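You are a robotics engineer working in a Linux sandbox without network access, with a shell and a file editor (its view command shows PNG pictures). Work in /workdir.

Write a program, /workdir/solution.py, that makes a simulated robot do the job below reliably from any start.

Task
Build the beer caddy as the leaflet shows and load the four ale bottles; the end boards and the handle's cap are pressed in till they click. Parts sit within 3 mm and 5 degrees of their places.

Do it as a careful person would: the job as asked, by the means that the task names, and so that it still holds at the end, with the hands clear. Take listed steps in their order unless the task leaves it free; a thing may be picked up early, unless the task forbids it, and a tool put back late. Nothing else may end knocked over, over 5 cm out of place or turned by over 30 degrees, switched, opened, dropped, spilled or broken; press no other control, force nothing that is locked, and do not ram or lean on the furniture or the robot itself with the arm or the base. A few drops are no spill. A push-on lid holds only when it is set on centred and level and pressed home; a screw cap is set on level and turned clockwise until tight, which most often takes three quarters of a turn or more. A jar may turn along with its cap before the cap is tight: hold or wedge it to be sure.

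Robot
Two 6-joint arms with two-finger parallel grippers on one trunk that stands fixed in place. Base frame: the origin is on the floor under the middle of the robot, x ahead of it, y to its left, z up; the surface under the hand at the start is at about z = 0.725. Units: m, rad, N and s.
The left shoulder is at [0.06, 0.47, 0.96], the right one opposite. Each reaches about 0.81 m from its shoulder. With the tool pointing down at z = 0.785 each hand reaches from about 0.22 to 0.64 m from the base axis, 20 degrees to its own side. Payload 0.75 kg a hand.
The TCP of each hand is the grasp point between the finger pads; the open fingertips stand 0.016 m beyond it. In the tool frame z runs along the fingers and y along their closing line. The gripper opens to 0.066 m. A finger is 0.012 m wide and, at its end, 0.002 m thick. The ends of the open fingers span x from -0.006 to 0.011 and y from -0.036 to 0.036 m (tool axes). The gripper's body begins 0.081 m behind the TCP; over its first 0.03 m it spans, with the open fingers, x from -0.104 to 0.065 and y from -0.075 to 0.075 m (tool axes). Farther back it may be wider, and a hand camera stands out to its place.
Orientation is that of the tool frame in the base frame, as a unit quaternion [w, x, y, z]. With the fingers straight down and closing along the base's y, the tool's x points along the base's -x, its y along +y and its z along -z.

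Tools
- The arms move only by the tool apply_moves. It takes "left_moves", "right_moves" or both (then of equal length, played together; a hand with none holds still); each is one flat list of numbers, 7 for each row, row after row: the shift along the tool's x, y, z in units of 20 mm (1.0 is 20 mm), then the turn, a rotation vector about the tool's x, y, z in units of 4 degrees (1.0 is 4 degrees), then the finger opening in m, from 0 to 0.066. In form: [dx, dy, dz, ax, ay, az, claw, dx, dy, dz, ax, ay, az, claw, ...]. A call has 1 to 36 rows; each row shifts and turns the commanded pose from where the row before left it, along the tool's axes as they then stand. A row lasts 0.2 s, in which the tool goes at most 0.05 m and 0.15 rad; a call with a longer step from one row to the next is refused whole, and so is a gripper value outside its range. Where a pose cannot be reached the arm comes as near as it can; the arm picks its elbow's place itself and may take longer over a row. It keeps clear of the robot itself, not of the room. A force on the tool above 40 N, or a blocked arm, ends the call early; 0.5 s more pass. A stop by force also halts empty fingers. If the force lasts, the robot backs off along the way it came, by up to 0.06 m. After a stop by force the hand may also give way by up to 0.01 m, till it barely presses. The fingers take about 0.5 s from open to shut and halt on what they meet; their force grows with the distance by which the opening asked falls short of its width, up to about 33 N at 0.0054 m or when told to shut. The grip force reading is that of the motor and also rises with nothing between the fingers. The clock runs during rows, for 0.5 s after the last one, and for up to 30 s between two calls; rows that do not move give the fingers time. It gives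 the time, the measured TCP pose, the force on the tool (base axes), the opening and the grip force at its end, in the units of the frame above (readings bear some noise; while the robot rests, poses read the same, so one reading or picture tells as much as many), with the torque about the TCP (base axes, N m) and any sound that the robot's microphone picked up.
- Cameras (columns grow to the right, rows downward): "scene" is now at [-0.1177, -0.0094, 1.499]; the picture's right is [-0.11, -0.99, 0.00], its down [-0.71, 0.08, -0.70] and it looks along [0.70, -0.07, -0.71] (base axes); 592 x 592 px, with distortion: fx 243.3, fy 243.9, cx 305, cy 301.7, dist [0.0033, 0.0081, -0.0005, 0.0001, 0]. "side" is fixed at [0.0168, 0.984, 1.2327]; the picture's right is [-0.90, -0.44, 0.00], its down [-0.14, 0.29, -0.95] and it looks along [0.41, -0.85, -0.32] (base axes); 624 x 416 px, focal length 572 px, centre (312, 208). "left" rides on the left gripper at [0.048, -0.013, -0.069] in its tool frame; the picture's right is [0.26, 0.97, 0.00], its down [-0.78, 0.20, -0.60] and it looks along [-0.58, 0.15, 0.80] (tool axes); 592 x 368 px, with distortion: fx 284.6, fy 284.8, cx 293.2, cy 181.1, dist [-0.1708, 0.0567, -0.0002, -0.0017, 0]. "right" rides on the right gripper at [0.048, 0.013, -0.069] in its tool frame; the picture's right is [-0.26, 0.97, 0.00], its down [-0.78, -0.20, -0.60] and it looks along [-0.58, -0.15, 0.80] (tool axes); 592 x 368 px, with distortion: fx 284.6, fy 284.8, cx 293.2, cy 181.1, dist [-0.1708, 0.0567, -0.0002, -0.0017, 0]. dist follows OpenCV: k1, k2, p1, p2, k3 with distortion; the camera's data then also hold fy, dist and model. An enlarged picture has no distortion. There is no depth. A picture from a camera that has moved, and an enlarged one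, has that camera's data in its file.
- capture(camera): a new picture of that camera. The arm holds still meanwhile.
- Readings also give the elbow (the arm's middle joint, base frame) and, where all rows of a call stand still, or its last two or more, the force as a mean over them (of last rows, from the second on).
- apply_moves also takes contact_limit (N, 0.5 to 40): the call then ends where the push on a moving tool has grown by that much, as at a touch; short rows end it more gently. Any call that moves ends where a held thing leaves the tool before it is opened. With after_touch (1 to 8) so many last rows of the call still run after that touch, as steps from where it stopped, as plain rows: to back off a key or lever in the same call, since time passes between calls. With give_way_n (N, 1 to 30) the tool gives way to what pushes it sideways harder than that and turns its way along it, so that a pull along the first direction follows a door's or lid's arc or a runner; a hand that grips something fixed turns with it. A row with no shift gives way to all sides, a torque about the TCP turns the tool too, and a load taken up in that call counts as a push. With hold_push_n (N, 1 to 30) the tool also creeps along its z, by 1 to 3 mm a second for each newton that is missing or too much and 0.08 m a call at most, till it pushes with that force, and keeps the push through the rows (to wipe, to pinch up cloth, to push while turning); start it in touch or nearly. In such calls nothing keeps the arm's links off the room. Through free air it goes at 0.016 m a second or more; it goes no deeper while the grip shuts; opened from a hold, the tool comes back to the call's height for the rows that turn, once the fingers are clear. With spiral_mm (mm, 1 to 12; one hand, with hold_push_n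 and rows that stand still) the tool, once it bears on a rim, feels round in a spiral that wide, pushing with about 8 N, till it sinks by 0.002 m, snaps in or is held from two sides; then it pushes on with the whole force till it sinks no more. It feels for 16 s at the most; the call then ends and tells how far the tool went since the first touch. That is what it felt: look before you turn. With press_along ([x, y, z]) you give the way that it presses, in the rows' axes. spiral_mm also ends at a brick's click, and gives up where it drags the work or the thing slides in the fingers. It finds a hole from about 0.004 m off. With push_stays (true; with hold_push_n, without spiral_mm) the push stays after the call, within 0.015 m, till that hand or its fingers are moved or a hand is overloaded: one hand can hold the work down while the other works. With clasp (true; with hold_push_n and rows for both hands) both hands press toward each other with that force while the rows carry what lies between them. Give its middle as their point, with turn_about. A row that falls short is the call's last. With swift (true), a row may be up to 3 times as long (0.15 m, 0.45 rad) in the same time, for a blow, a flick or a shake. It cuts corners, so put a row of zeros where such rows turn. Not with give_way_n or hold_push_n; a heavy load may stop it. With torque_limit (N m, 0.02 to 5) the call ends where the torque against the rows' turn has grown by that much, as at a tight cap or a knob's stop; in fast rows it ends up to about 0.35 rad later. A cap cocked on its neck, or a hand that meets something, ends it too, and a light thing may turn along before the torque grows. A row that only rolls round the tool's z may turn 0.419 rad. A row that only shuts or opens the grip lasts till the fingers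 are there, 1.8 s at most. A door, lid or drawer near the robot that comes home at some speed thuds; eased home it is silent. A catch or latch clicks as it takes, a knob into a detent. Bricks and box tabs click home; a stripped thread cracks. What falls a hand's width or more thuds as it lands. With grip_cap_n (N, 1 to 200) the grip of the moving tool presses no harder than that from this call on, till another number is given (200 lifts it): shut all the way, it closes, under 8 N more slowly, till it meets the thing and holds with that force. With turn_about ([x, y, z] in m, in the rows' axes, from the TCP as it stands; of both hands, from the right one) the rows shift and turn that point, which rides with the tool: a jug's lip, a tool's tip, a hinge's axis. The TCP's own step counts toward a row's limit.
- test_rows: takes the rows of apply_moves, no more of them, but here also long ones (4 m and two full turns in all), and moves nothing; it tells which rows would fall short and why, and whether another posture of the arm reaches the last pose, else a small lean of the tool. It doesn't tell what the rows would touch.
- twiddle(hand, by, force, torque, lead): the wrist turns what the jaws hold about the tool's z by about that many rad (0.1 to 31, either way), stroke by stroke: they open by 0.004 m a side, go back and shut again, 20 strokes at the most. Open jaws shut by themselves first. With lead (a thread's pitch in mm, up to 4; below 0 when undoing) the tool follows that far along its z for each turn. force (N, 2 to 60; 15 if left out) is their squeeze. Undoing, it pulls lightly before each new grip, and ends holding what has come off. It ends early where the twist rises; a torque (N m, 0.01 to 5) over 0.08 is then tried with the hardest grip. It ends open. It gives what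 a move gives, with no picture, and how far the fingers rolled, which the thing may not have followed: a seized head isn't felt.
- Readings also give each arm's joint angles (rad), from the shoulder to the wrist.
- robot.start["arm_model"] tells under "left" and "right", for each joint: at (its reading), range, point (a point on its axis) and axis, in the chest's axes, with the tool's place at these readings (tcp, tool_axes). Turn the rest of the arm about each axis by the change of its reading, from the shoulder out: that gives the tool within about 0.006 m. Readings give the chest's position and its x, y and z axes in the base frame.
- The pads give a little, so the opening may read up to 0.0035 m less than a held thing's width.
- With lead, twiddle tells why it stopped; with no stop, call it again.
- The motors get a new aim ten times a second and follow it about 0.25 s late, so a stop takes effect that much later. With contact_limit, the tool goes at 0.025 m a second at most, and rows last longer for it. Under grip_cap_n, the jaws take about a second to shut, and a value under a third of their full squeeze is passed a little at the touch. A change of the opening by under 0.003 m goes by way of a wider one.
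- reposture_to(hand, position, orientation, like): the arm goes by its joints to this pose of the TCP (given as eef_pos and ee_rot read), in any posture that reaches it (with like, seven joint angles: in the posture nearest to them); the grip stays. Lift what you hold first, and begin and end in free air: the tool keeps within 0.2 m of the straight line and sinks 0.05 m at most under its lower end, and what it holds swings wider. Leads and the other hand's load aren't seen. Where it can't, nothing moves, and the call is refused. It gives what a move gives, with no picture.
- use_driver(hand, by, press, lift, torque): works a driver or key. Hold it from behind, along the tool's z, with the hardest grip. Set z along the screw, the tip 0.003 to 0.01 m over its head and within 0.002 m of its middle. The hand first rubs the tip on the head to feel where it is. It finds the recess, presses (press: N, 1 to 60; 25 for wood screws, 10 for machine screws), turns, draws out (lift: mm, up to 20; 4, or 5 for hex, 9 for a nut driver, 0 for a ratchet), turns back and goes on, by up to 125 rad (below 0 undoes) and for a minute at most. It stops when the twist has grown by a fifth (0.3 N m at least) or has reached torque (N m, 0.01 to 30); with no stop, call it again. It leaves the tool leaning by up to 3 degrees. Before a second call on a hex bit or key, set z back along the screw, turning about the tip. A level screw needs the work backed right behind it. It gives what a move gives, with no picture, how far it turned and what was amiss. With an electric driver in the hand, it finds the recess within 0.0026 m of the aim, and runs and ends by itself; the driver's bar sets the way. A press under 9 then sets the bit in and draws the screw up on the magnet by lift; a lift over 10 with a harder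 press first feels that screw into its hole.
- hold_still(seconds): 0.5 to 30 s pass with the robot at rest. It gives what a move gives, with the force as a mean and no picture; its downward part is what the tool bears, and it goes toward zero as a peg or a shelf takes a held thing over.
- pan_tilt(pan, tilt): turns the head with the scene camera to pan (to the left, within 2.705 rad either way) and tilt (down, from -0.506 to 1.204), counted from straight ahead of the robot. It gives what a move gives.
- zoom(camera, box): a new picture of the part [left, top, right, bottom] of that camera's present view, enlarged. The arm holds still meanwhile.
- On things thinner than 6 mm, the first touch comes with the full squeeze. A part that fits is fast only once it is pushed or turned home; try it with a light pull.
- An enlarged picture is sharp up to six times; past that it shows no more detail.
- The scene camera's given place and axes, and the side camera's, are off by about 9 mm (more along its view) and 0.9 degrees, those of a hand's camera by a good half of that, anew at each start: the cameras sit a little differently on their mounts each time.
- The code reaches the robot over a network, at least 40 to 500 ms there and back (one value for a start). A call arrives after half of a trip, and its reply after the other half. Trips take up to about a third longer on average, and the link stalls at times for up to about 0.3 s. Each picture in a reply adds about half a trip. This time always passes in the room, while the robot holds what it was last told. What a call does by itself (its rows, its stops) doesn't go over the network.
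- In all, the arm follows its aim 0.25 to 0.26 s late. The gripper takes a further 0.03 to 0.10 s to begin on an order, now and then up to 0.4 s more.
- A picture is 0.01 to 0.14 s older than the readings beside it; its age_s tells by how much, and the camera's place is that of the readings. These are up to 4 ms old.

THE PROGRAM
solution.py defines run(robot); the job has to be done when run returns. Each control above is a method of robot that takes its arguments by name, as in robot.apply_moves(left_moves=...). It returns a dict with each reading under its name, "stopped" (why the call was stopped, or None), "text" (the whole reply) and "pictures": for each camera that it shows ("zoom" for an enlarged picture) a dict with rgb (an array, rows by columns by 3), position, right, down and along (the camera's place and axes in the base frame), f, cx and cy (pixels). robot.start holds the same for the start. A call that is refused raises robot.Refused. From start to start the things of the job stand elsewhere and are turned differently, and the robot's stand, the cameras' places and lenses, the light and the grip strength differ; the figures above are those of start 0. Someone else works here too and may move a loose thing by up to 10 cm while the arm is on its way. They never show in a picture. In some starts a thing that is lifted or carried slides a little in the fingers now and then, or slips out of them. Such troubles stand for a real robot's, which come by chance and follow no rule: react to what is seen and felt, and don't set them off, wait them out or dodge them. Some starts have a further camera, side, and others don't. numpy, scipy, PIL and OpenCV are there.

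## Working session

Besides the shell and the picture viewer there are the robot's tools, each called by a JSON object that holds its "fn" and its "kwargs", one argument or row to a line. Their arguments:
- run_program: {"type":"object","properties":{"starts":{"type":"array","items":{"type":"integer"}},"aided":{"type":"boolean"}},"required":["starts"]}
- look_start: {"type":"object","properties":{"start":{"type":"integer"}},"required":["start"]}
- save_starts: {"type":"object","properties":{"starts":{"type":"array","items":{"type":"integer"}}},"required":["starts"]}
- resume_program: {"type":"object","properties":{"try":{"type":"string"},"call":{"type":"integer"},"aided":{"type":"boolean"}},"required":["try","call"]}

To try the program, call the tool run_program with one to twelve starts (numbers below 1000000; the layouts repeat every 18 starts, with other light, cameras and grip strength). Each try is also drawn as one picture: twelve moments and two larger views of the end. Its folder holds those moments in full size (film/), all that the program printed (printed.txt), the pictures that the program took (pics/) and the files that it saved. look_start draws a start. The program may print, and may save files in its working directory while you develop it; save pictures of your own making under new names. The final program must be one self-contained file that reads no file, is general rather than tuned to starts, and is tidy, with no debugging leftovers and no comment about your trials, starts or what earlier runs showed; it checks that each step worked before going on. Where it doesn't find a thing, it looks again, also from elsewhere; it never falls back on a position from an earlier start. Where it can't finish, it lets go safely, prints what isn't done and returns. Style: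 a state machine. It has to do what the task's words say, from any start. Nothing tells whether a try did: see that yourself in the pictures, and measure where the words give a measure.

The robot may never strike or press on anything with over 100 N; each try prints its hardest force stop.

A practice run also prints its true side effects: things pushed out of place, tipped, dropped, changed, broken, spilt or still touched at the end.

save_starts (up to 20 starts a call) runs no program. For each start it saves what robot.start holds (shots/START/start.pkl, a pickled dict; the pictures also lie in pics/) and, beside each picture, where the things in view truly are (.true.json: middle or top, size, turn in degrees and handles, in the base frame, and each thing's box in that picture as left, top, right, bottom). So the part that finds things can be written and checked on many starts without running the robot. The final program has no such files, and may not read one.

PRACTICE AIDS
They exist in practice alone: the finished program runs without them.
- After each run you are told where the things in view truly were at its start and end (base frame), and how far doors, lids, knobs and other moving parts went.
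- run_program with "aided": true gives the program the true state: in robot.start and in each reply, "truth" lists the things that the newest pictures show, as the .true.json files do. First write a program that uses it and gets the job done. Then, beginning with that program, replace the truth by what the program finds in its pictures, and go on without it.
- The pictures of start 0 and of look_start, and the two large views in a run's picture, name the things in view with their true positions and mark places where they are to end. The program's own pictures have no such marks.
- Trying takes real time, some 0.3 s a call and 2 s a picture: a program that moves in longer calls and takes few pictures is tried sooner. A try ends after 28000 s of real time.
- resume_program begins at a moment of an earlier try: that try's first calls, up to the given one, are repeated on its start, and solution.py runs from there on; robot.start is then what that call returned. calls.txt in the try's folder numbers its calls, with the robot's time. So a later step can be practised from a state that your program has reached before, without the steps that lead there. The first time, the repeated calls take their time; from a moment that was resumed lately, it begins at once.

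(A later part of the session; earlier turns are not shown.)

```bash
cd /workdir; cat src/f_arm.py
```

```text
# ---------------------------------------------------------------- the arms

class Setback(Exception):
    """A step did not work."""


class Obstacles:
    """Hulls and balls that an arm has to keep clear of."""

    def __init__(self, hulls, balls=()):
        self.hulls = [np.float32(hull) for hull in hulls]
        self.planes = np.vstack(self.hulls)
        self.starts = np.cumsum([0] + [len(hull) for hull in hulls[:-1]])
        self.balls = np.reshape(balls, (-1, 4))

    def gaps(self, balls):
        """The free space round each ball, up to 5 cm."""
        centres, radii = np.float32(balls[..., :3].reshape(-1, 3)), balls[..., 3].ravel()
        gaps = radii + 0.05
        low, high = centres.min(0), centres.max(0)
        nearest = np.minimum(self.planes[:, :3] * low, self.planes[:, :3] * high).sum(1) + self.planes[:, 3]
        for hull, least in zip(self.hulls, np.maximum.reduceat(nearest, self.starts)):
            if least < 0.09:
                gaps = np.minimum(gaps, (hull[:, :3] @ centres.T + hull[:, 3:]).max(0))
        near = self.balls[((self.balls[:, :3] > low - 0.13) & (self.balls[:, :3] < high + 0.13)).all(1)]
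        if len(near):
            gaps = np.minimum(gaps, (cdist(centres, near[:, :3]) - near[:, 3]).min(1))
        return (gaps - radii).reshape(balls.shape[:-1])


class Arm:
    """One arm with its camera. Postures are joint readings; poses are true ones, as believed.

    The joints are soft, so every command leads the wanted posture by what weight, friction and
    the wanted push take away from it.
    """

    PLAY = spread_of(0.6, 0.08)
    STIFFNESS = np.array([50, 260, 240, 60, 95, 25])
    FRICTION = np.array([3.5, 10, 5.5, 3, 3, 5]) * 1e-3
    SHIVER = np.outer([*np.linspace(3.6, 1, 12) * (-1) ** np.arange(12), 0, 0], [3, 13, -10, 4, 5, 6]) * 1e-3
    LINK_WEIGHTS = {2: 6.2, 3: 5.9, 6: 2.1}

    def __init__(self, scene, side):
        start, belief = scene.robot.start, scene.belief
        self.scene, self.side, self.held, self.claw = scene, side, None, OPEN
        self.linkage = Linkage(start["arm_model"][side])
        self.root = shift(self.linkage.shoulder + start["chest position"])
        outward = np.sign(self.root[1, 3])
        self.home = pose(rot(-0.4 * outward * Z) @ rot(2.9 * Y), (0.35, 0.39 * outward, 1.06))
        self.shoulder = Frame(belief, None, self.root, spread_of((6, 4, 2), 0.3))
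        self.joints = Joints(belief, self.shoulder, self.linkage, np.array([0.7, 0.7, 0.7, 2.5, 3, 5]) * DEG)
        self.tool = Frame(belief, self.joints, np.eye(4), self.PLAY)
        self.fingers = Part(belief, "fingers", None, self.tool, spread=spread_of(0.5, 0.5))
        self.note(start)
        self.restart(self.root @ self.linkage.tool(self.q + self.droop(self.q)))
        picture = start["pictures"][side]
        self.mount = inv(self.reading) @ lens_pose(picture)
        self.camera = Camera(belief, side, picture, self.tool, self.mount, spread_of(4, 0.4))

    def restart(self, command):
        self.command, self.aim, self.thrust, self.settled = command, self.q, np.zeros(6), 0

    def note(self, reply):
        w, *axis = reply[self.side + "_ee_rot"]
        self.read(pose(rot(unit(axis) * 2 * np.arctan2(norm(axis), w)), reply[self.side + "_eef_pos"]))
        self.width = reply[self.side + "_gripper_width"]
        self.fingers.shape = finger_shape(round(self.width, 3))

    def read(self, reading):
        self.reading, self.q = reading, self.linkage.solve(inv(self.root) @ reading)
        kept = np.exp(-norm(self.q - self.joints.read))
        self.tool.fade(kept, self.PLAY)
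        self.tool.T = blend(np.eye(4), self.tool.T, kept)
        self.joints.read = self.q
        self.joints.correct(0)

    def posture(self, T):
        return self.linkage.solve(inv(self.shoulder.T) @ T @ inv(self.tool.T)) - self.joints.offsets

    def pose_at(self, q):
        return self.shoulder.T @ self.linkage.tool(q + self.joints.offsets) @ self.tool.T

    def bringing(self, T):
        """The tool's pose that brings the held part to T."""
        return T @ inv(self.held.T)

    def hand(self):
        if self.held:
            return np.vstack([hand_balls(self.width), moved(self.held.shape.balls, self.held.T)])
        return hand_balls(self.claw)

    def balls(self, postures, hand):
        """Balls round the forearm and the hand, for each posture."""
        _, _, elbow, wrist, _, _, tool = self.linkage.links(postures + self.joints.offsets)
        along = np.linspace(0, 1, 9)[:, None]
        forearm = elbow[:, None, :3, 3] * (1 - along) + wrist[:, None, :3, 3] * along
        centres = np.concatenate([forearm, hand[:, :3] @ tool[:, :3, :3].swapaxes(1, 2) + tool[:, None, :3, 3]], 1)
        radii = np.broadcast_to(np.r_[np.full(9, 0.042), hand[:, 3]], centres.shape[:2])
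        return np.dstack([apply(self.shoulder.T, centres), radii])

    def hulls(self):
        """What the arm hides from a camera."""
        links = self.linkage.links(self.q + self.joints.offsets)
        return (placed(GRIPPER.hulls + self.fingers.shape.hulls, self.shoulder.T @ links[6])
                + placed(FOREARM.hulls, self.shoulder.T @ links[4]))

    def clearance(self, postures, obstacles, hand):
        """The least free space in each posture; negative where the arm can't take it."""
        gaps = np.full(len(postures), -1.0)
        within = np.flatnonzero(self.linkage.slack(postures) > 0)
        for first in range(0, len(within), 60):
            some = within[first:first + 60]
            gaps[some] = obstacles.gaps(self.balls(postures[some], hand)).min(1)
        return gaps

    def give(self, q, *loads):
        """How far the joints yield to loads, each a link, a point on it and the force that it exerts."""
        frames = np.array(self.linkage.links(q))
        axes, torques = frames[np.arange(6), :3, Linkage.AXES], np.zeros(6)
        for link, point, force in loads:
            levers = apply(frames[link], point) - frames[:link, :3, 3]
            torques[:link] += (axes[:link] * (levers @ skew(force))).sum(1)
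        return torques * self.linkage.signs / self.STIFFNESS

    def droop(self, q):
        loads = [(link, ZERO, weight * Z) for link, weight in self.LINK_WEIGHTS.items()]
        if self.held:
            loads.append((6, apply(self.held.T, self.held.shape.middle()), WEIGHTS[self.held.name] * Z))
        return self.give(q, *loads)

    def rows(self, postures):
        """The rows that take the command through these postures."""
        rows = []
        for T in self.root @ self.linkage.tool(np.array([q + self.droop(q) for q in postures])):
            step = twist_of(inv(self.command) @ T)
            step /= max(1, norm(step[:3]) / 0.049, norm(step[3:]) / 0.148)
            rows.append([*step[:3] / 0.02, *step[3:] / (4 * DEG), self.claw])
            self.command = self.command @ nudge(step)
        return rows

    def follow(self, postures):
        self.aim, self.thrust = postures[-1], np.zeros(6)
        self.scene.play({self: self.rows(postures)})

    def leg(self, a, b, pace, straight):
        """Postures from a to b that start and end gently; pace is the tool's way in a row."""
        A, B = self.linkage.tool(a), self.linkage.tool(b)
        way = max(norm(A[:3, 3] - B[:3, 3]), 0.36 * angle_between(A, B))
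        shares = ramp(max(way / pace, np.abs(a - b).max() / 0.11))
        if not straight:
            return a + np.outer(shares, b - a)
        return self.linkage.solve(np.array([blend(A, B, share) for share in shares]))

    def stroke(self, T, *pushes, pace=0.005, dwell=2):
        """Rows for a slow straight move to T that builds up pushes, each a point of the tool and a force."""
        q = self.posture(T)
        path = self.leg(self.aim, q, pace, True)
        if self.linkage.slack(path).min() < -0.095:
            raise Setback(f"the {self.side} arm can't reach")
        thrust = self.give(q, *[(6, point, force) for point, force in pushes])
        path += np.linspace(self.thrust, thrust, len(path) + 1)[1:]
        path += self.FRICTION * np.tanh((q + thrust - self.q) / 0.004)
        self.aim, self.thrust = q, thrust
        return self.rows([*path] + [path[-1]] * dwell + [q + thrust] * bool(dwell))

    def glide(self, T, *pushes, pace=0.005):
        self.scene.play({self: self.stroke(T, *pushes, pace=pace)})

    def settle(self, T):
        """Brings the tool to rest at T in free air; a dying shiver frees the joints from their friction."""
        for _ in range(3):
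            q = self.posture(T)
            self.follow([*self.leg(self.aim, q, 0.012, True), *(q + self.SHIVER)])
            self.settled += 1
            shown = self.root @ self.linkage.tool(self.q + self.droop(self.q))
            self.command = blend(self.command, shown, max(1 / self.settled, 0.4))
            if self.miss(T) < 2 * MM:
                break

    def miss(self, T):
        return norm(twist_of(inv(T) @ self.tool.world()) * [1, 1, 1, 0.1, 0.1, 0.1])

    def grip(self, opening):
        self.claw = opening
        self.scene.play({self: self.rows([self.aim + self.thrust] * 5)})

    def route(self, ends, obstacles, hand, level):
        """Postures from one end to the other, with as wide a margin as there is; level keeps the load so."""
        for margin in (0.02, 0.009):
            corners = self.roadmap(np.array(ends), obstacles, hand, level, margin)
            if corners:
                legs = [self.leg(a, b, 0.02 if level else 0.03, level) for a, b in zip(corners, corners[1:])]
                return [*np.vstack(legs), ends[1], ends[1]]
        return None

    def roadmap(self, nodes, obstacles, hand, level, margin):
        """A way over random postures; the legs between them are checked when they are needed."""
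        needed = np.minimum(obstacles.gaps(self.balls(nodes, hand)) - 3 * MM, margin)
        ends, free = self.pose_at(nodes), {}

        def passable(a, b):
            if (a, b) not in free:
                fine = self.leg(nodes[a], nodes[b], 0.02, level)
                least = needed[[end for end in (a, b) if end < 2]].min(0, initial=margin)
                free[a, b] = free[b, a] = (
                    self.linkage.slack(fine).min() > -0.06 and np.abs(np.diff(fine, axis=0)).max() < 0.3
                    and (obstacles.gaps(self.balls(fine, hand)) >= least).all())
            return free[a, b]

        for scatter in (0.03, 0.05, 0.07, 0.09, 0.12, 0):
            spaced = nodes * [1, 1, 0.7, 0.5, 0.5, 0.4]
            for _ in range(40):
                costs = cdist(spaced, spaced) + 0.2
                for leg, is_free in free.items():
                    costs[leg] *= is_free
                following = dijkstra(costs, indices=1, return_predecessors=True)[1]
                if following[0] < 0:
                    break
                way = [0]
                while way[-1] != 1 and passable(way[-1], following[way[-1]]):
                    way.append(following[way[-1]])
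                if way[-1] == 1:
                    return list(nodes[way])
            vias = self.posture(self.scattered(ends, scatter, level))
            nodes = np.vstack([nodes, vias[self.clearance(vias, obstacles, hand) > margin + 3 * MM][:14]])
        return None

    def scattered(self, ends, scatter, level):
        """Random poses round and above the way between two poses."""
        random = self.scene.belief.random
        poses = [blend(*ends, share) for share in np.clip(random.uniform(-0.4, 1.4, 200), 0, 1)]
        for T in poses:
            lean = random.normal(0, 4 * scatter, 3) * (Z if level else 1)
            T[:3, :3] = rot(lean * random.uniform()) @ T[:3, :3]
            T[:3, 3] += (random.normal(-0.3 * X, 1) * scatter + random.uniform(0, 0.25) * Z) * random.uniform()
        return np.array(poses)

    def travel(self, T):
        level = bool(self.held) and WEIGHTS[self.held.name] > 1
        postures = self.route((self.aim, self.posture(T)), self.scene.obstacles(self), self.hand(), level)
        if postures is None:
            raise Setback(f"the {self.side} arm has no free way")
        self.follow(postures)

    def retire(self):
        if not self.held and self.miss(self.home) > 0.05:
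            self.travel(self.home)
```

```bash
cd /workdir; cat src/g_scene.py src/i_plan.py
```

```text
# ---------------------------------------------------------------- the scene

class Scene:
    """The arms, the parts and the room, and the calls to the robot that keep them up to date."""

    def __init__(self, robot):
        self.robot, self.belief = robot, Belief()
        self.left, self.right = self.arms = Arm(self, "left"), Arm(self, "right")
        overview = robot.start["pictures"]["scene"]
        self.head = Camera(self.belief, "scene", overview, None, lens_pose(overview), spread_of((6, 6, 10), 0.6))
        self.parts, self.room, self.clicks = [], shift((0.31, 0.195, BENCH_Z)), 0

    def other(self, arm):
        return self.right if arm is self.left else self.left

    def holder(self, part):
        return next((arm for arm in self.arms if arm.held is part), None)

    def add(self, name, parent, T, spread):
        self.parts.append(Part(self.belief, name, SHAPES[name], parent, T, spread))
        return self.parts[-1]

    def named(self, name):
        return [part for part in self.parts if part.name == name]

    def family(self, part):
        """The part with all that is mounted on it."""
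        return [part] + [member for child in self.parts if child.parent is part for member in self.family(child)]

    def play(self, rows):
        """Plays each arm's rows together."""
        count = max(map(len, rows.values()))
        rows = {arm: own + [[0] * 6 + [arm.claw]] * (count - len(own)) for arm, own in rows.items()}
        for first in range(0, count, 36):
            reply = self.robot.apply_moves(
                **{arm.side + "_moves": np.ravel(own[first:first + 36]).tolist() for arm, own in rows.items()})
            self.clicks += str(reply.get("heard")).count("snap")
            for arm in self.arms:
                arm.note(reply)
            if reply["stopped"] or "out of reach" in reply["text"]:
                for arm in rows:
                    arm.restart(arm.reading)
                raise Setback(reply["stopped"] or "out of reach")

    def obstacles(self, arm=None, ignore=()):
        """The room and the parts; for one arm, the other one too."""
        hulls = placed(ROOM.hulls, self.room) + TRUNK.hulls
        for part in self.parts:
            if part not in ignore and not (arm and arm.held is part):
                hulls += part.hulls()
        if arm is None:
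            return Obstacles(hulls)
        other = self.other(arm)
        return Obstacles(hulls, other.balls(other.q[None], hand_balls(other.width)))

    def screens(self, camera):
        """All that may hide something from the camera, apart from the hand that bears it."""
        things = self.parts + [arm for arm in self.arms if arm.camera is not camera]
        return [hull for thing in things for hull in thing.hulls()]

    def snap(self, camera, points, border):
        """A picture from the camera, enlarged to these points."""
        data = self.robot.zoom(camera=camera.name, box=camera.box(points, border))["pictures"]["zoom"]
        for arm in self.arms:
            if arm.camera is camera:
                arm.read(lens_pose(data) @ inv(arm.mount))
        return Picture(data, camera)

    def blinds(self, camera):
        """The hulls that hide things from the camera, in its frame."""
        fingers = [hull for arm in self.arms if arm.camera is camera for hull in arm.fingers.hulls()]
        return placed(self.screens(camera) + fingers, inv(camera.world()))

    def fit(self, picture, parts, least):
        return self.belief.fit(picture, parts, lambda: self.blinds(picture.camera), least)

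    def unsettle(self, part, mm, degrees):
        """Allows for a part's having moved: in the fingers, or on what it stands on."""
        if self.holder(part):
            part.loosen(spread_of((mm, mm / 3, mm), (degrees / 2, degrees, degrees / 2)), inv(part.T))
        elif part.parent is None:
            part.loosen(spread_of((mm, mm, 0), (0, 0, degrees)), inv(part.world()) @ shift(part.middle()))
        else:
            part.loosen(spread_of(mm, degrees), shift(part.shape.middle()))

    def track(self, picture, part):
        """Fits the part and its family, allowing for more and more motion; tells whether that worked."""
        good, start, results = GOOD_FIT[part.name], self.belief.save(), []
        for mm, degrees in ((0.5, 0.4), (2, 2), (6, 7)):
            self.unsettle(part, mm, degrees)
            share = self.fit(picture, self.family(part), 0) or 0
            results.append((share - 0.01 * mm, self.belief.save()))
            self.belief.restore(start)
            if share > good + 0.2:
                break
        share, state = max(results, key=lambda result: result[0])
        self.belief.restore(state if share >= good else start)
        return share >= good

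    def look(self, arm, *parts):
        """Takes a picture of the parts and tells for each whether it was there."""
        points = np.vstack([member.corners() for part in parts for member in self.family(part)])
        doubt = max(norm(part.doubt(arm.camera)[:3]) for part in parts)
        picture = self.snap(arm.camera, points, 0.008 + 2 * doubt)
        return [self.track(picture, part) for part in parts]

    def view(self, arm, *parts, focus=None):
        """Takes the arm's camera to where it sees the parts well and looks at them."""
        arm.travel(self.vantage(arm, parts, parts[-1].middle() if focus is None else focus))
        if not arm.held and arm.claw < OPEN:
            arm.grip(OPEN)
        return self.look(arm, *parts)

    def vantage(self, arm, parts, focus, distances=(0.17, 0.36), heights=(20, 75)):
        """The tool pose from which the part, or one part against the other, is measured best."""
        random = self.belief.random
        bearing, roll = random.uniform(-np.pi, np.pi, (2, 4000))
        height = random.uniform(*heights, 4000) * DEG
        poses = np.tile(np.eye(4), (4000, 1, 1))
        poses[:, :3, :3] = Rotation.from_euler("ZYZ", np.c_[bearing, np.pi / 2 + height, roll]).as_matrix()
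        poses[:, :3, 3] = focus - random.uniform(*distances, (4000, 1)) * poses[:, :3, 2]
        postures = arm.posture(poses @ turn(-0.2 * X) @ inv(arm.camera.T))
        postures = postures[(arm.linkage.slack(postures) > 0.05) & (np.abs(postures[:, 3]) < 2)]
        postures = postures[np.argsort(np.abs(postures - arm.q).max(1) + random.uniform(0, 2, len(postures)))][:400]
        hand = arm.hand() if arm.held else hand_balls(OPEN)
        postures = postures[arm.clearance(postures, self.obstacles(arm), hand) > 0.035][:40]
        if not len(postures):
            raise Setback(f"the {arm.side} arm has no place to look from")
        screens, fingers = self.screens(arm.camera), placed(finger_shape(OPEN).hulls, inv(arm.camera.T))
        wanted = np.hstack([sign * adjoint(shift(-focus) @ part.world()) * measurable(part)
                            for sign, part in zip((1, -1), parts)])
        wanted[3:] *= 0.08
        costs = []
        for q in postures:
            back = inv(arm.pose_at(q) @ arm.camera.T)
            outline = Outline(arm.camera.lens, [part.shape for part in parts], [back @ part.world() for part in parts],
                              placed(screens, back) + fingers)
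            normal = np.diag(np.tile(spread_of(5, 2), len(parts)) ** -2)
            if len(outline):
                normal += outline.information(outline.apart, outline.apart)[0]
            error = np.trace(wanted @ np.linalg.solve(normal, wanted.T))
            costs.append(np.log(error) / 2 + 0.15 * np.abs(q - arm.q).max())
        return arm.pose_at(postures[np.argmin(costs)])


def measurable(part):
    """Which of a part's six motions show; a round one's turn about its axis doesn't."""
    return np.array([1, 1, 1, 1, 1, len(SYMMETRIES[part.name]) <= 2])


GOOD_FIT = dict(base=0.65, board=0.65, slat=0.62, rack=0.6, handle=0.6, cap=0.55, bottle=0.5)


# ---------------------------------------------------------------- grips and plans

BACK_OFF = 0.04


@dataclasses.dataclass
class Grips:
    """Tool poses on a part, what each costs, how thick the part is there and how far to open for it."""
    poses: np.ndarray
    costs: np.ndarray
    width: float
    opening: float

    def swept(self, grip):
        """Balls round the open hand on its way to a grip."""
        hand = hand_balls(self.opening)
        return np.vstack([moved(hand, grip @ shift(-back * Z)) for back in (0, BACK_OFF / 2, BACK_OFF)])


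def pinches(name, width, opening, closings, down, spots, tilts, cost, reach=0):
    """Grips at each spot, with the tool tilted about the closing line, either way round."""
    poses, costs = [], []
    for closing, spot, tilt, flip in itertools.product(closings, spots, tilts, (1, -1)):
        along = rot(tilt * DEG * closing) @ down
        axes = np.array([np.cross(flip * closing, along), flip * closing, along])
        poses.append(pose(axes.T, np.array(spot) * MM) @ shift((-2.7 * MM, 0, -reach * MM)))
        costs.append(cost(*spot, abs(tilt)))
    grips = Grips(np.array(poses), np.array(costs), width * MM, opening * MM)
    if name == "base":
        return grips
    free = Obstacles(SHAPES[name].hulls).gaps(np.array([grips.swept(grip) for grip in poses])).min(1) > 1.5 * MM
    return dataclasses.replace(grips, poses=grips.poses[free], costs=grips.costs[free])


GRIPS = dict(
    base=pinches("base", 46, 62, unit([(41, 35, 0), (-41, 35, 0)]), -Z, [(0, 0, 14)], range(-30, 31, 10),
                 lambda x, y, z, tilt: tilt / 60, reach=16),
    board=pinches("board", 12, 28, [Y], -Z, [(0, 0, 160)] + [(side * x, 0, z) for side in (1, -1)
                                                            for x, z in ((12, 155), (25, 140), (42, 112))],
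                  range(-90, 91, 15), lambda x, y, z, tilt: abs(x) / 50 + tilt / 300),
    slat=pinches("slat", 8, 26, [X], -Z, [(0, y, 31) for y in range(-60, 61, 15)], range(-70, 71, 10),
                 lambda x, y, z, tilt: abs(y) / 60 + tilt / 300, reach=3),
    handle=pinches("handle", 30, 48, [X], Z, [(0, 0, -6)], range(20, 101, 10),
                   lambda x, y, z, tilt: abs(tilt - 60) / 200, reach=4),
    cap=pinches("cap", 30, 48, [X], -Z, [(0, 0, 11)], range(0, 51, 10),
                lambda x, y, z, tilt: tilt / 200, reach=9),
    bottle=pinches("bottle", 26, 48, [X], -Z, [(0, 0, 175)], range(30, 91, 10),
                   lambda x, y, z, tilt: abs(tilt - 55) / 150, reach=2))


@dataclasses.dataclass
class Berth:
    """Where a part is to go or lies: equally good poses on a host, and the way in, as shifts from them."""
    host: Part
    seats: np.ndarray
    entry: list
    costs: np.ndarray = 0.0

    def world(self, seat, offset=ZERO):
        return (self.host.world() if self.host else np.eye(4)) @ shift(offset) @ seat

    def gate(self, seat):
        return self.world(seat, self.entry[0])


@dataclasses.dataclass
class Hold:
    """An arm's grip on a part that stands at a pose."""
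    arm: Arm
    grip: np.ndarray
    at: np.ndarray

    def posture(self, offset=ZERO):
        return self.arm.posture(shift(offset) @ self.at @ self.grip)


class Planner:
    """Finds the holds that take one part from where it is to a berth."""

    LIFT = dict(base=0.025, board=0.06, slat=0.045, handle=0.04, cap=0.03, bottle=0.03)

    def __init__(self, scene, part, berth, ignore=()):
        self.scene, self.part, self.berth, self.grips = scene, part, berth, GRIPS[part.name]
        self.obstacles = scene.obstacles(ignore=[part, *ignore])
        self.lift = self.LIFT[part.name] * Z

    def strain(self, arm, berth, grips):
        """How awkward each grip is at each seat and on the way in; infinite where it can't be done."""
        hand = hand_balls(self.grips.opening)
        tools = [berth.world(berth.seats, offset)[:, None] @ grips for offset in [ZERO, *berth.entry]]
        tools += [tools[0] @ shift(-back * Z) for back in (BACK_OFF / 2, BACK_OFF)]
        postures = arm.posture(np.reshape(tools, (len(tools), -1, 4, 4)))
        slack = arm.linkage.slack(postures).min(0)
        gaps = np.where((slack > 0.02) & (np.ptp(postures, axis=0).max(1) < 1.5), 1.0, -1.0)
        for some in postures:
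            alive = gaps > 0
            gaps[alive] = np.minimum(gaps[alive], arm.clearance(some[alive], self.obstacles, hand))
        costs = (2.5 * np.maximum(0.45 - slack, 0) + 0.15 * np.abs(postures[0, :, 3])
                 + 2 * np.maximum(1 - gaps / 0.02, 0) ** 2)
        return np.where(gaps > 0, costs, np.inf).reshape(len(berth.seats), -1) + np.reshape(berth.costs, (-1, 1))

    def sources(self, arm):
        """The poses of the part, the arm's grips on it and the cost of each pair."""
        if self.scene.holder(self.part):
            return self.part.world()[None], inv(self.part.T)[None], np.full((1, 1), 0 if arm.held is self.part else np.inf)
        lying = Berth(None, self.part.world() @ SYMMETRIES[self.part.name], [self.lift])
        return lying.seats, self.grips.poses, self.strain(arm, lying, self.grips.poses) + self.grips.costs

    def loaded(self, grip):
        return np.vstack([hand_balls(self.grips.width), moved(self.part.shape.balls, inv(grip))])

    def passable(self, first, goal):
        start = first.arm.aim if first.arm.held else first.posture(self.lift)
        return first.arm.route((start, first.arm.posture(goal @ first.grip)), self.obstacles,
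                               self.loaded(first.grip), WEIGHTS[self.part.name] > 1)

    def direct(self):
        """The hold with which one arm can do it all and the seat that it gets to, or None."""
        options = []
        for arm in self.scene.arms:
            poses, grips, taking = self.sources(arm)
            usable = np.isfinite(taking).any(0)
            if not usable.any():
                continue
            for grip, take, put in zip(grips[usable], taking.T[usable], self.strain(arm, self.berth, grips[usable]).T):
                way = cdist(arm.posture(poses @ grip), arm.posture(self.berth.gate(self.berth.seats) @ grip))
                costs = take[:, None] + put + 0.1 * way + np.maximum(way - 3, 0)
                source, seat = np.unravel_index(costs.argmin(), costs.shape)
                options.append((costs.min(), Hold(arm, grip, poses[source]), self.berth.seats[seat]))
        for cost, hold, seat in sorted(options, key=lambda option: option[0])[:5]:
            if np.isfinite(cost) and self.passable(hold, self.berth.gate(seat)):
                return hold, seat, cost
        return None

    def relay(self):
        """The first arm's hold, and the other arm's hold where it takes the part over, or None."""
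        random, options = self.scene.belief.random, []
        middle, upright = self.part.shape.middle(), self.berth.world(self.berth.seats[0])[:3, :3]
        meetings = np.array([pose(rot(random.uniform(0, 2 * np.pi) * Z) @ upright,
                                  random.uniform((0.26, -0.06, 0.9), (0.4, 0.06, 1.08))) @ shift(-middle)
                             for _ in range(150)])
        room = self.obstacles.gaps(np.array([moved(self.part.shape.balls, T) for T in meetings])).min(1)
        meeting = Berth(None, meetings[room > 0.03][:50], [])
        for giver in self.scene.arms if len(meeting.seats) else ():
            taker = self.scene.other(giver)
            poses, grips, taking = self.sources(giver)
            putting = self.strain(taker, self.berth, self.grips.poses).min(0) + self.grips.costs
            firsts, seconds = cheapest(taking.min(0), 25), cheapest(putting, 25)
            if not (len(firsts) and len(seconds)):
                continue
            giving = self.strain(giver, meeting, grips[firsts]).T
            getting = self.strain(taker, meeting, self.grips.poses[seconds]).T
            for (first, give), (second, get) in itertools.product(zip(firsts, giving), zip(seconds, getting)):
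                cost = taking[:, first].min() + putting[second] + 0.5 * (give + get).min()
                if np.isfinite(cost):
                    gap = ball_gap(self.grips.swept(grips[first]), self.grips.swept(self.grips.poses[second]))
                    options.append((cost + (100 * max(0.016 - gap, 0) if gap > 0.006 else np.inf),
                                    Hold(giver, grips[first], poses[taking[:, first].argmin()]),
                                    Hold(taker, self.grips.poses[second], meeting.seats[(give + get).argmin()])))
        for cost, first, second in sorted(options, key=lambda option: option[0])[:8]:
            if np.isfinite(cost) and self.passable(first, second.at):
                seat = self.berth.seats[self.strain(second.arm, self.berth, second.grip[None]).argmin()]
                if self.passable(second, self.berth.gate(seat)):
                    return first, second, cost
        return None


def cheapest(costs, count):
    order = np.argsort(costs)[:count]
    return order[np.isfinite(costs[order])]
```

```bash
cd /workdir; cat dev/harness.py dev/off.py tools/build.py tools/last.sh
```

```text
import os; os.environ['OMP_NUM_THREADS']=os.environ['OPENBLAS_NUM_THREADS']='1'
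import sys,pickle,time,re; sys.path.insert(0,'/workdir/dev')
import caddy
from caddy import *
cv2.setNumThreads(1)
try:
    import threadpoolctl; threadpoolctl.threadpool_limits(1)
except Exception: pass
np.set_printoptions(suppress=True,linewidth=200,precision=2)
KNOWN=('stopped','text','time_s','pictures','truth','chest position','chest axes','head pan, tilt')
class Rec:
    """logs every call"""
    cur=None
    def __init__(s,robot,n0=0): s.r=robot; s.start=robot.start; s.Refused=robot.Refused; s.n=n0; s.t=0; s.truth=robot.start.get('truth'); s.f=open('log.pkl','wb'); Rec.cur=s; s.out=sys.stdout; sys.stdout=open('log.txt','w',1)
    def __getattr__(s,n):
        if n.startswith('__'): raise AttributeError(n)
        def f(**k):
            r=getattr(s.r,n)(**k); s.n+=1; s.t=r.get('time_s',s.t)
            if r.get('truth'): s.truth=r['truth']
            pickle.dump((s.n,n,k,{a:b for a,b in r.items() if a!='pictures'}),s.f); s.f.flush()
            ex={a:b for a,b in r.items() if a not in KNOWN and 'of its own' not in a and not re.match('(left|right)(_(eef|ee_|ft_|wrist_t|gripper_w|grasp_f|joint a|elbow|mean f)| joints allow)',a)}
            if ex or r.get('stopped'): print('   !! call',s.n,'t',s.t,r.get('stopped'),ex)
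            return r
        return f
    def __reduce__(s): return (_cur,())
def _cur(): return Rec.cur
_run=Fit.run; VERBOSE=[True]
def run_fit(self):
    before=self.poses(); d0=[p.doubt(self.picture.camera) for p in self.parts]
    share=_run(self); pic=self.picture; n=Rec.cur.n if Rec.cur else getattr(pic,'tag',0)
    if not hasattr(pic,'im'): pic.im=cv2.resize(pic.rgb[...,::-1],None,fx=2,fy=2,interpolation=cv2.INTER_CUBIC)
    if share is not None:
        for p,m in zip(self.outline.pixels,self.met): cv2.circle(pic.im,tuple(np.clip(np.rint(((p+.5)*2-.5)*16),-1e5,1e5).astype(int)),14,(0,255,0) if m>.5 else (0,0,255),-1,cv2.LINE_AA,4)
    os.makedirs('ov',exist_ok=True); cv2.imwrite('ov/%03d.jpg'%n,pic.im)
    if VERBOSE[0]: print('   fit',n,'+'.join(p.name for p in self.parts),'n',len(self.outline),'share',share and round(share,2),'z',round(norm(self.moved),1),'moved',twist_of(inv(before[0])@self.poses()[0])*1e3,'doubt',d0[0]*1e3)
    return share
Fit.run=run_fit
def save(obj,name=None):
    pickle.dump(obj,open('state_%s.pkl'%(name or Rec.cur.n),'wb')); print('saved state at call',Rec.cur.n,'t',Rec.cur.t,'cpu',round(time.process_time()))
def truth_objs(things):
    import vis0; return vis0.truth_objs(things)
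def load(p):
    o=[]
    with open(p,'rb') as f:
        while True:
            try: o.append(pickle.load(f))
            except EOFError: return o
from harness import *
import lay
def scene(s):
    class Rb: start=pickle.load(open(f'/workdir/shots/{s}/start.pkl','rb'))
    S=Scene(Rb); o=lay.stand(s); objs=truth_objs(lay.things(s))
    for k,T in objs: S.add(k,None,T,spread_of(1,.1))
    if not S.named('rack'):
        b=min(S.named('slat'),key=lambda p:p.T[0,3]).T; R=b[:3,:3]*[np.sign(b[0,0]),np.sign(b[0,0]),1]; S.add('rack',None,pose(R,b[:3,3])@shift((.04,0,-.008)),spread_of(1,.1))
    S.room=shift((.31+o[0],S.named('rack')[0].T[1,3],BENCH_Z)); return S,o
if __name__=='__main__':
  for s in map(int,sys.argv[1:]):
    S,o=scene(s); base,=S.named('base'); print('== layout',s,o,[len(S.named(k)) for k in SHAPES])
    st=shift((max(.412+o[0],.34),np.clip(0,S.room[1,3]-.25,S.room[1,3]-.218),BENCH_Z)); bottles=S.named('bottle')
    def do(tag,part,host,T,entry,ig=()):
        t=time.time(); B=Berth(host,T@SYMMETRIES[part.name],[np.array(e)*MM for e in entry]); P=Planner(S,part,B,ig); d=P.direct(); r=None if d and d[2]<4 else P.relay()
        f=lambda h:'%s at%s z%s'%(h.arm.side,(h.grip[:3,3]*1e3).round().astype(int),(h.at@h.grip)[:3,2].round(1))
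        print('  ',tag,d and (f(d[0]),round(float(d[2]),1)),r and (f(r[0]),f(r[1]),round(float(r[2]),1)),'%.1fs'%(time.time()-t)); part.parent,part.T=host,T
    ig=bottles+S.named('cap')
    do('base',base,None,st,[(0,0,25)],ig)
    for p,y in zip(sorted(S.named('board'),key=lambda p:p.T[0,3]),(-1,1)): do('board%d'%y,p,base,shift((0,y*.082,.009)),[(0,0,40)],ig)
    for p,x in zip(sorted(S.named('slat'),key=lambda p:-p.T[0,3]),(1,-1)): do('slat%d'%x,p,base,shift((x*.0787,0,.0613)),[(0,0,65)],ig)
    H=pose(rot(X*np.pi/2),(0,.088,.195))
    for p in S.named('handle'): do('handle',p,base,shift(Y*.014)@H,[(0,205,0),(0,100,0)],ig); p.T=H
    for p in S.named('cap'): do('cap',p,base,H@shift(Z*.181),[(0,-35,0)],ig)
    for p,(x,y) in zip(bottles,((1,1),(1,-1),(-1,1),(-1,-1))): do('bottle%d%d'%(x,y),p,base,shift((x*.041,y*.035,.010)),[(18*x,0,108),(0,0,105),(0,0,50)])
import glob
open('/workdir/dev/caddy.py','w').write(''.join(open(f).read() for f in sorted(glob.glob('/workdir/src/*.py'))))
d=$(ls -d /workdir/runs/* | tail -1); echo $d; cut -c1-${1:-230} $d/log.txt
```

```bash
cd /workdir; cat dev/exp.py; cat solution.py; cat dev/lay.py; python3 dev/lay.py; sed -n '/def truth_objs/,/^def /p' dev/vis0.py; ls shots/0 shots/0/pics pics
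```

```text
from harness import *
def boot(robot):
    robot=Rec(robot); S=Scene(robot)
    for k,T in truth_objs(robot.start['truth']):
        p=S.add(k,None,T,spread_of((1,1,.3),(.1,.1,.5)) if k not in('handle','rack') else spread_of(4,1))
        if k=='handle': p.T=p.T@shift(Z*-.004)
    for a in S.arms: a.line(shift(Z*.07)@a.tool.world(),pace=.03)
    return S
def get(S,n): return sorted([p for p in S.parts if p.name==n],key=lambda p:p.world()[0,3])
def centre(p): c=apply(p.world(),p.shape.corners); return (c.min(0)+c.max(0))/2
def see(S,a,*parts,focus=None,**k):
    a.travel(S.vantage(a,parts[:2],centre(parts[0]) if focus is None else focus,**k)); return S.look(a,*parts)
def resume(robot,path):
    n=int(re.findall(r'(\d+)\.pkl',path)[0]); Rec(robot,n); return pickle.load(open('/workdir/runs/'+path,'rb'))
def pinch(at,closing,down,tilt):
    z=rot(np.array(closing)*tilt*DEG)@down
    return pose(np.array([np.cross(closing,z),closing,z]).T,np.array(at)*MM)
def rate(S,a,part,grips,dest,opening,lift):
    grips=np.array(grips); hand=a.hand_balls(opening,()); src=part.world(); g=np.full(len(grips),1.); keep=part.parent,part.T
    for T in (src,dest):
        part.parent,part.T=None,T; ob=S.obstacles(a,[part]*(part.name=='base'),alone=True)
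        for back in(0,.02,.04): g=np.minimum(g,a.clearance(a.posture(T@grips@shift(-Z*back)),ob,hand))
        g=np.minimum(g,a.clearance(a.posture(shift(Z*lift)@T@grips),S.obstacles(a,[part],True),hand))
    part.parent,part.T=keep
    return g
def show(S,a,tag=''):
    print(tag,'t',Rec.cur.t,'call',Rec.cur.n,'tcp',a.tool.world()[:3,3]*1e3,'F',a.force,'M',S.reply[a.side+'_wrist_torque'],'w',a.width*1e3,'gf',S.reply[a.side+'_grasp_force'],'cmd-read',(a.aim()-a.q)*1e3)
def home(a): s=1 if a.side=='left' else -1; a.travel(pose(rot(-Z*s*.5)@rot(Y*2.9),(.33,.33*s,1.08)))

def grab(S,a,part,G,opening,back=.04,close=0):
    a.claw=opening; a.travel(part.world()@G@shift(-Z*back)); a.settle(part.world()@G@shift(-Z*back),1.5*MM,1)
    a.line(part.world()@G); show(S,a,'at'); print('  err',twist_of(inv(part.world()@G)@a.tool.world())*1e3)
    a.grip(close); show(S,a,'shut'); part.attach(a.tool); part.loosen(spread_of(1.5,2),G); a.held=part
def drop(S,a,opening,back=.04,parent=None):
    part=a.held; a.grip(opening); part.attach(parent); part.loosen(spread_of(1.5,1.5)); a.held=None; a.line(a.tool.world()@shift(-Z*back)); a.claw=OPEN
def put(a,T): return T@inv(a.held.T)
class Fake:
    Refused=KeyError
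    def __init__(s): s.start={}; s.S=None; s.t=0
    def apply_moves(s,**k):
        s.t+=max(len(v) for n,v in k.items() if 'moves' in n)/35+1
        r=dict(stopped=None,text='',time_s=round(s.t,1))
        for a in s.S.arms:
            x,y,z,w=Rotation.from_matrix(a.command[:3,:3]).as_quat(); p=a.side
            r.update({p+'_ee_rot':[w,x,y,z],p+'_eef_pos':a.command[:3,3].copy(),p+'_gripper_width':max(a.claw,.012),p+'_ft_force':[0,0,0],p+'_wrist_torque':[0,0,0],p+'_grasp_force':0})
        return r
Arm.lead=np.zeros(6)
K=np.array([45,270,227,25,70,10.])
def torques(a,q,force,at,moment=np.zeros(3)):
    T=a.pose_at(q); R=T[:3,:3]
    return a.linkage.jacobian(q+a.joints.offsets).T@np.r_[R.T@force,R.T@(moment+np.cross(at-T[:3,3],force))]
def bear(a,T,force,at,n=8,shake=1.3,**k):
    q=a.posture(T); goal=q+torques(a,q,np.array(force,float),at)/K; a0=a.aim()
    sh=np.minimum(1,np.arange(1,n+3)/(n*.6))
    return a.follow(a0+np.outer(sh,goal-a0)+np.outer(np.r_[(-1)**np.arange(n),0,0]*shake,a.STICTION),**k)
def rel(S,a,part,on,seat,tag=''):
    M=np.array(S.reply[a.side+'_wrist_torque'])
    print(tag,Rec.cur.n,'rel',twist_of(inv(seat)@part.seen_from(on))*1e3,'F',a.force,'M',M,'d',(a.aim()-a.q)*1e3,'tau',-torques(a,a.q,a.force,a.tool.world()[:3,3],M))
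import sys; sys.path.insert(0,'/workdir/dev')
from exp import *
def run(robot):
    S=boot(robot); L,R=S.arms; np.set_printoptions(precision=1); D=[]
    db=np.array([2,13,9,3,4,6])*1e-3
    for r,tilt,yaw,z in ((.35,0,0,1.0),(.5,0,.5,1.0),(.62,.7,.6,1.02),(.68,.8,-.3,1.0),(.55,.5,-.9,1.05)):
        for a,s in ((L,1),(R,-1)):
            b=.9 if s>0 else 1.0
            b=np.arccos(min(1,.38/r))
            a.goal=pose(rot(-Z*s*(b+yaw))@rot(Y*(np.pi-tilt*.8)),(.06+r*np.cos(b),s*(.47-r*np.sin(b)),z))
        for a in S.arms:
            try: a.travel(a.goal)
            except Setback as e: print(e); continue
            a.settle(a.goal,0,3); print(a.side,'q',a.q*10,'lead',a.lead*1e3); D.append(('lead',a.side,a.q.copy(),a.lead.copy()))
            if a is L:
              for ff,sh in ((1,0),(.6,1.3),(0,2.4)):
                E=[]
                for d in (-Z*.03,0*Z,X*.02,X*.02+Y*.02,0*Z):
                    q=a.posture(shift(d)@a.goal); path=a.leg(a.q,q,.005,True); v=np.tanh((q-a.q)/.004); path=np.vstack([path,[q]*4])
                    f=np.ones(len(path)); f[-1]=0; w=(-1.)**np.arange(len(path))[::-1]; w[-2:]=0
                    a.follow(path+np.outer(f,ff*db*v)+np.outer(w,sh*a.STICTION)); E.append(np.r_[(a.tool.world()[:3,3]-a.goal[:3,3]-d)*1e3,(a.q-q)*v*1e3])
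                print('  ',ff,sh,'err',np.linalg.norm(np.array(E)[:,:3],axis=1),'overshoot',np.mean(E,0)[3:],'std',np.std(E,0)[3:])
            home(a)
    pickle.dump(D,open('id.pkl','wb'))
import pickle,numpy as np,json,glob
def things(s):
    th={}
    for f in glob.glob(f'/workdir/shots/{s}/pics/*.true.json'):
        for x in json.load(open(f))['things']: th[(x['name'],tuple(x['centre']))]=x
    return list(th.values())
ref={'mill hopper':(.44,-.425),'mill spindle':(.565,-.43),'butter board':(.39,.445),'whole butter stick':(.39,.4),'steel mixing bowl':(.8,-.22),'microwave dish':(.49,.445),'mill drawer':(.428,-.52)}
def stand(s):
    for t in things(s):
        if t['name'] in ref: return np.array(t['centre'][:2])-ref[t['name']]
if __name__=='__main__':
    seen={}
    for s in range(18):
        o=stand(s); line=''
        for t in sorted(things(s),key=lambda t:t['name']):
            c=np.array(t['centre'][:2])-(o if o is not None else 0)
            if t['name'] in('caddy base','parts rack','leaflet'): line+=' %s(%.0f,%.0f,%.0f)'%(t['name'][-4:],*(c*1e3),t['yaw'])
            if t['name'] in('ale bottle','handle end cap'): line+=' %s(%.0f,%.0f)'%(t['name'][0],*(c*1e3))
            seen[t['name']]=(np.round(c,3),t['size'],t['foot_top_z'],t['tilt'])
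            if s in(9,17) and t['name']=='caddy base': print(t)
        print(s,None if o is None else np.round(o,2),line)
    for k,v in seen.items(): print(k,*v)
0 [0. 0.]  a(435,-204) a(455,-314) a(539,-200) a(582,-294) base(505,-47,-89) h(367,-261) rack(495,195,-89)
1 [-0.05 -0.05]  a(403,-203) a(408,-298) a(579,-229) a(531,-321) base(524,-34,-90) h(366,-29) flet(727,-15,-92) rack(473,207,-88)
2 [0. 0.]  a(475,-204) a(454,-312) a(354,-67) a(555,-315) base(514,-49,-91) h(379,-216) rack(464,200,-89)
3 [-0.05  0.05]  a(481,-239) a(428,-338) a(565,-344) a(365,-204) base(498,-35,-84) h(344,-355) flet(731,-62,-91)
4 [-0.1   0.15]  a(464,-226) a(549,-321) a(559,-213) a(353,-378) base(513,-46,-92) h(368,-201) rack(485,194,-88)
5 [-0.05  0.05]  a(363,-148) a(351,-333) a(575,-199) a(487,-252) base(526,-34,-89) h(391,-223) flet(719,-37,-90) rack(463,188,-90)
6 [-0.05  0.  ]  a(346,-5) a(363,-107) a(517,-211) a(469,-332) base(521,-29,-94) h(414,-226) rack(480,202,-90)
7 [0. 0.]  a(391,-219) a(479,-319) a(549,-206) a(599,-333) base(513,-34,-91) h(472,-182) rack(498,198,-89)
8 [-0.05 -0.05]  a(584,-251) a(491,-317) a(385,-216) a(361,-99) base(519,-56,-91) h(495,-208) flet(725,-31,-90) rack(489,193,-93)
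{'name': 'caddy base', 'centre': [0.432, 0.051, 0.736], 'size': [0.2, 0.19, 0.022], 'yaw': 0.0, 'tilt': 0, 'foot_top_z': [0.725, 0.747], 'box': [-19, -17, 178, 127]}
9 [-0.05  0.1 ]  a(444,-227) a(433,-316) a(572,-199) a(589,-315) base(482,-49,0) h(364,-274) flet(709,-30,-90) rack(487,200,-90)
10 [-0.05  0.05]  a(369,-133) a(478,-324) a(444,-217) a(544,-190) base(521,-28,-88) h(371,-294) flet(732,-21,-90) rack(475,193,-88)
11 [0.  0.1]  a(401,-196) a(565,-291) a(570,-188) a(420,-339) base(515,-35,-90) h(469,-208) rack(470,197,-87)
12 [-0.05  0.  ]  a(539,-211) a(418,-239) a(359,-114) a(632,-345) base(527,-53,-94) h(403,-327) rack(472,193,-86)
13 [ 0.   -0.05]  a(460,-223) a(438,-312) a(564,-208) a(610,-346) base(483,-39,-91) h(341,17)
14 [ 0.05 -0.05]  a(460,-196) a(395,-297) a(557,-214) a(587,-337) base(513,-37,-92) h(374,8) rack(468,192,-95)
15 [0.  0.1]  a(453,-303) a(363,-44) a(511,-206) a(602,-345) base(529,-38,-92) h(396,-133) rack(484,195,-89)
16 [0.   0.15]  a(390,-329) a(506,-216) a(371,17) a(403,-238) base(515,-35,-90) h(363,-135) flet(728,-6,-93) rack(486,207,-92)
{'name': 'caddy base', 'centre': [0.411, -0.049, 0.736], 'size': [0.2, 0.19, 0.022], 'yaw': 85.0, 'tilt': 0, 'foot_top_z': [0.725, 0.747], 'box': [84, -20, 265, 159]}
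17 [-0.1  0. ]  a(461,-212) a(399,-322) a(568,-224) a(571,-334) base(511,-49,85) h(348,-29) rack(481,190,-94)
ale bottle [ 0.571 -0.334] [0.06, 0.06, 0.206] [0.725, 0.931] 0
caddy base [ 0.511 -0.049] [0.2, 0.19, 0.022] [0.725, 0.747] 0
caddy end board [0.583 0.182] [0.012, 0.19, 0.208] [0.733, 0.941] 0
caddy handle [0.386 0.192] [0.03, 0.03, 0.207] [0.733, 0.768] 90
caddy slat [0.486 0.189] [0.2, 0.008, 0.04] [0.733, 0.773] 0
handle end cap [ 0.348 -0.029] [0.03, 0.03, 0.019] [0.725, 0.744] 0
mill drawer [ 0.428 -0.52 ] [0.07, 0.103, 0.042] [0.725, 0.767] 0
mill hopper [ 0.44  -0.425] [0.058, 0.058, 0.055] [0.725, 0.78] 0
mill spindle [ 0.565 -0.43 ] [0.024, 0.024, 0.121] [0.731, 0.852] 0
parts rack [0.481 0.19 ] [0.2, 0.25, 0.04] [0.725, 0.765] 0
spindle rest [ 0.565 -0.43 ] [0.06, 0.06, 0.016] [0.725, 0.741] 0
leaflet [ 0.728 -0.006] [0.46, 0.16, 0.209] [0.725, 0.934] 0
steel mixing bowl [ 0.8  -0.22] [0.26, 0.256, 0.125] [1.05, 1.175] 0
butter board [0.39  0.445] [0.235, 0.058, 0.006] [0.725, 0.731] 0
whole butter stick [0.39 0.4 ] [0.12, 0.032, 0.032] [0.731, 0.763] 0
egg [0.757 0.348] [0.043, 0.043, 0.057] [1.046, 1.106] 94
microwave dish [0.49  0.445] [0.206, 0.072, 0.046] [0.725, 0.771] 0
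side plate [0.765 0.35 ] [0.2, 0.197, 0.02] [1.05, 1.07] 0
burr ring [ 0.565 -0.525] [0.036, 0.036, 0.02] [0.725, 0.745] 0
salt mill base [ 0.55  -0.645] [0.116, 0.116, 0.082] [0.725, 0.807] 0
def truth_objs(things):
    o=[]; rz=lambda d:rot(Z*np.radians(d))
    for t in things:
        c=np.array(t['centre']); y=t['yaw']; n=t['name']
        if n=='caddy base': o.append(('base',pose(rz(y+90),c-[0,0,.011])))
        if n=='parts rack': o.append(('rack',pose(rz(y+90),c-[0,0,.02])))
        if n=='caddy slat': o.append(('slat',pose(rz(y+90),c-[0,0,.02])))
        if n=='caddy end board': o.append(('board',pose(rz(y+90),c-[0,0,.104])))
        if n=='ale bottle': o.append(('bottle',pose(None,c-[0,0,.103])))
        if n=='handle end cap': o.append(('cap',pose(None,[*c[:2],.725])))
        if n=='caddy handle': o.append(('handle',pose(rz(y)@rot(X*np.pi/2),c)@pose(None,[0,0,-.0895])))
    if not any(k=='rack' for k,_ in o):
        T=min([T for k,T in o if k=='slat'],key=lambda T:T[0,3]); o.append(('rack',T@pose(None,[.04,0,-.008])))
    return o
def rectify(pic,T,o,u,v,ur,vr,k=4,gam=.7,grid=10):
pics:
all_scene.png
all_scene2.png
f.png
k.png
m.png
m2.png

shots/0:
pics
start.pkl

shots/0/pics:
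000_left.json
000_left.png
000_left.true.json
000_right.json
000_right.png
000_right.true.json
000_scene.json
000_scene.png
000_scene.true.json
000_side.json
000_side.png
000_side.true.json
```

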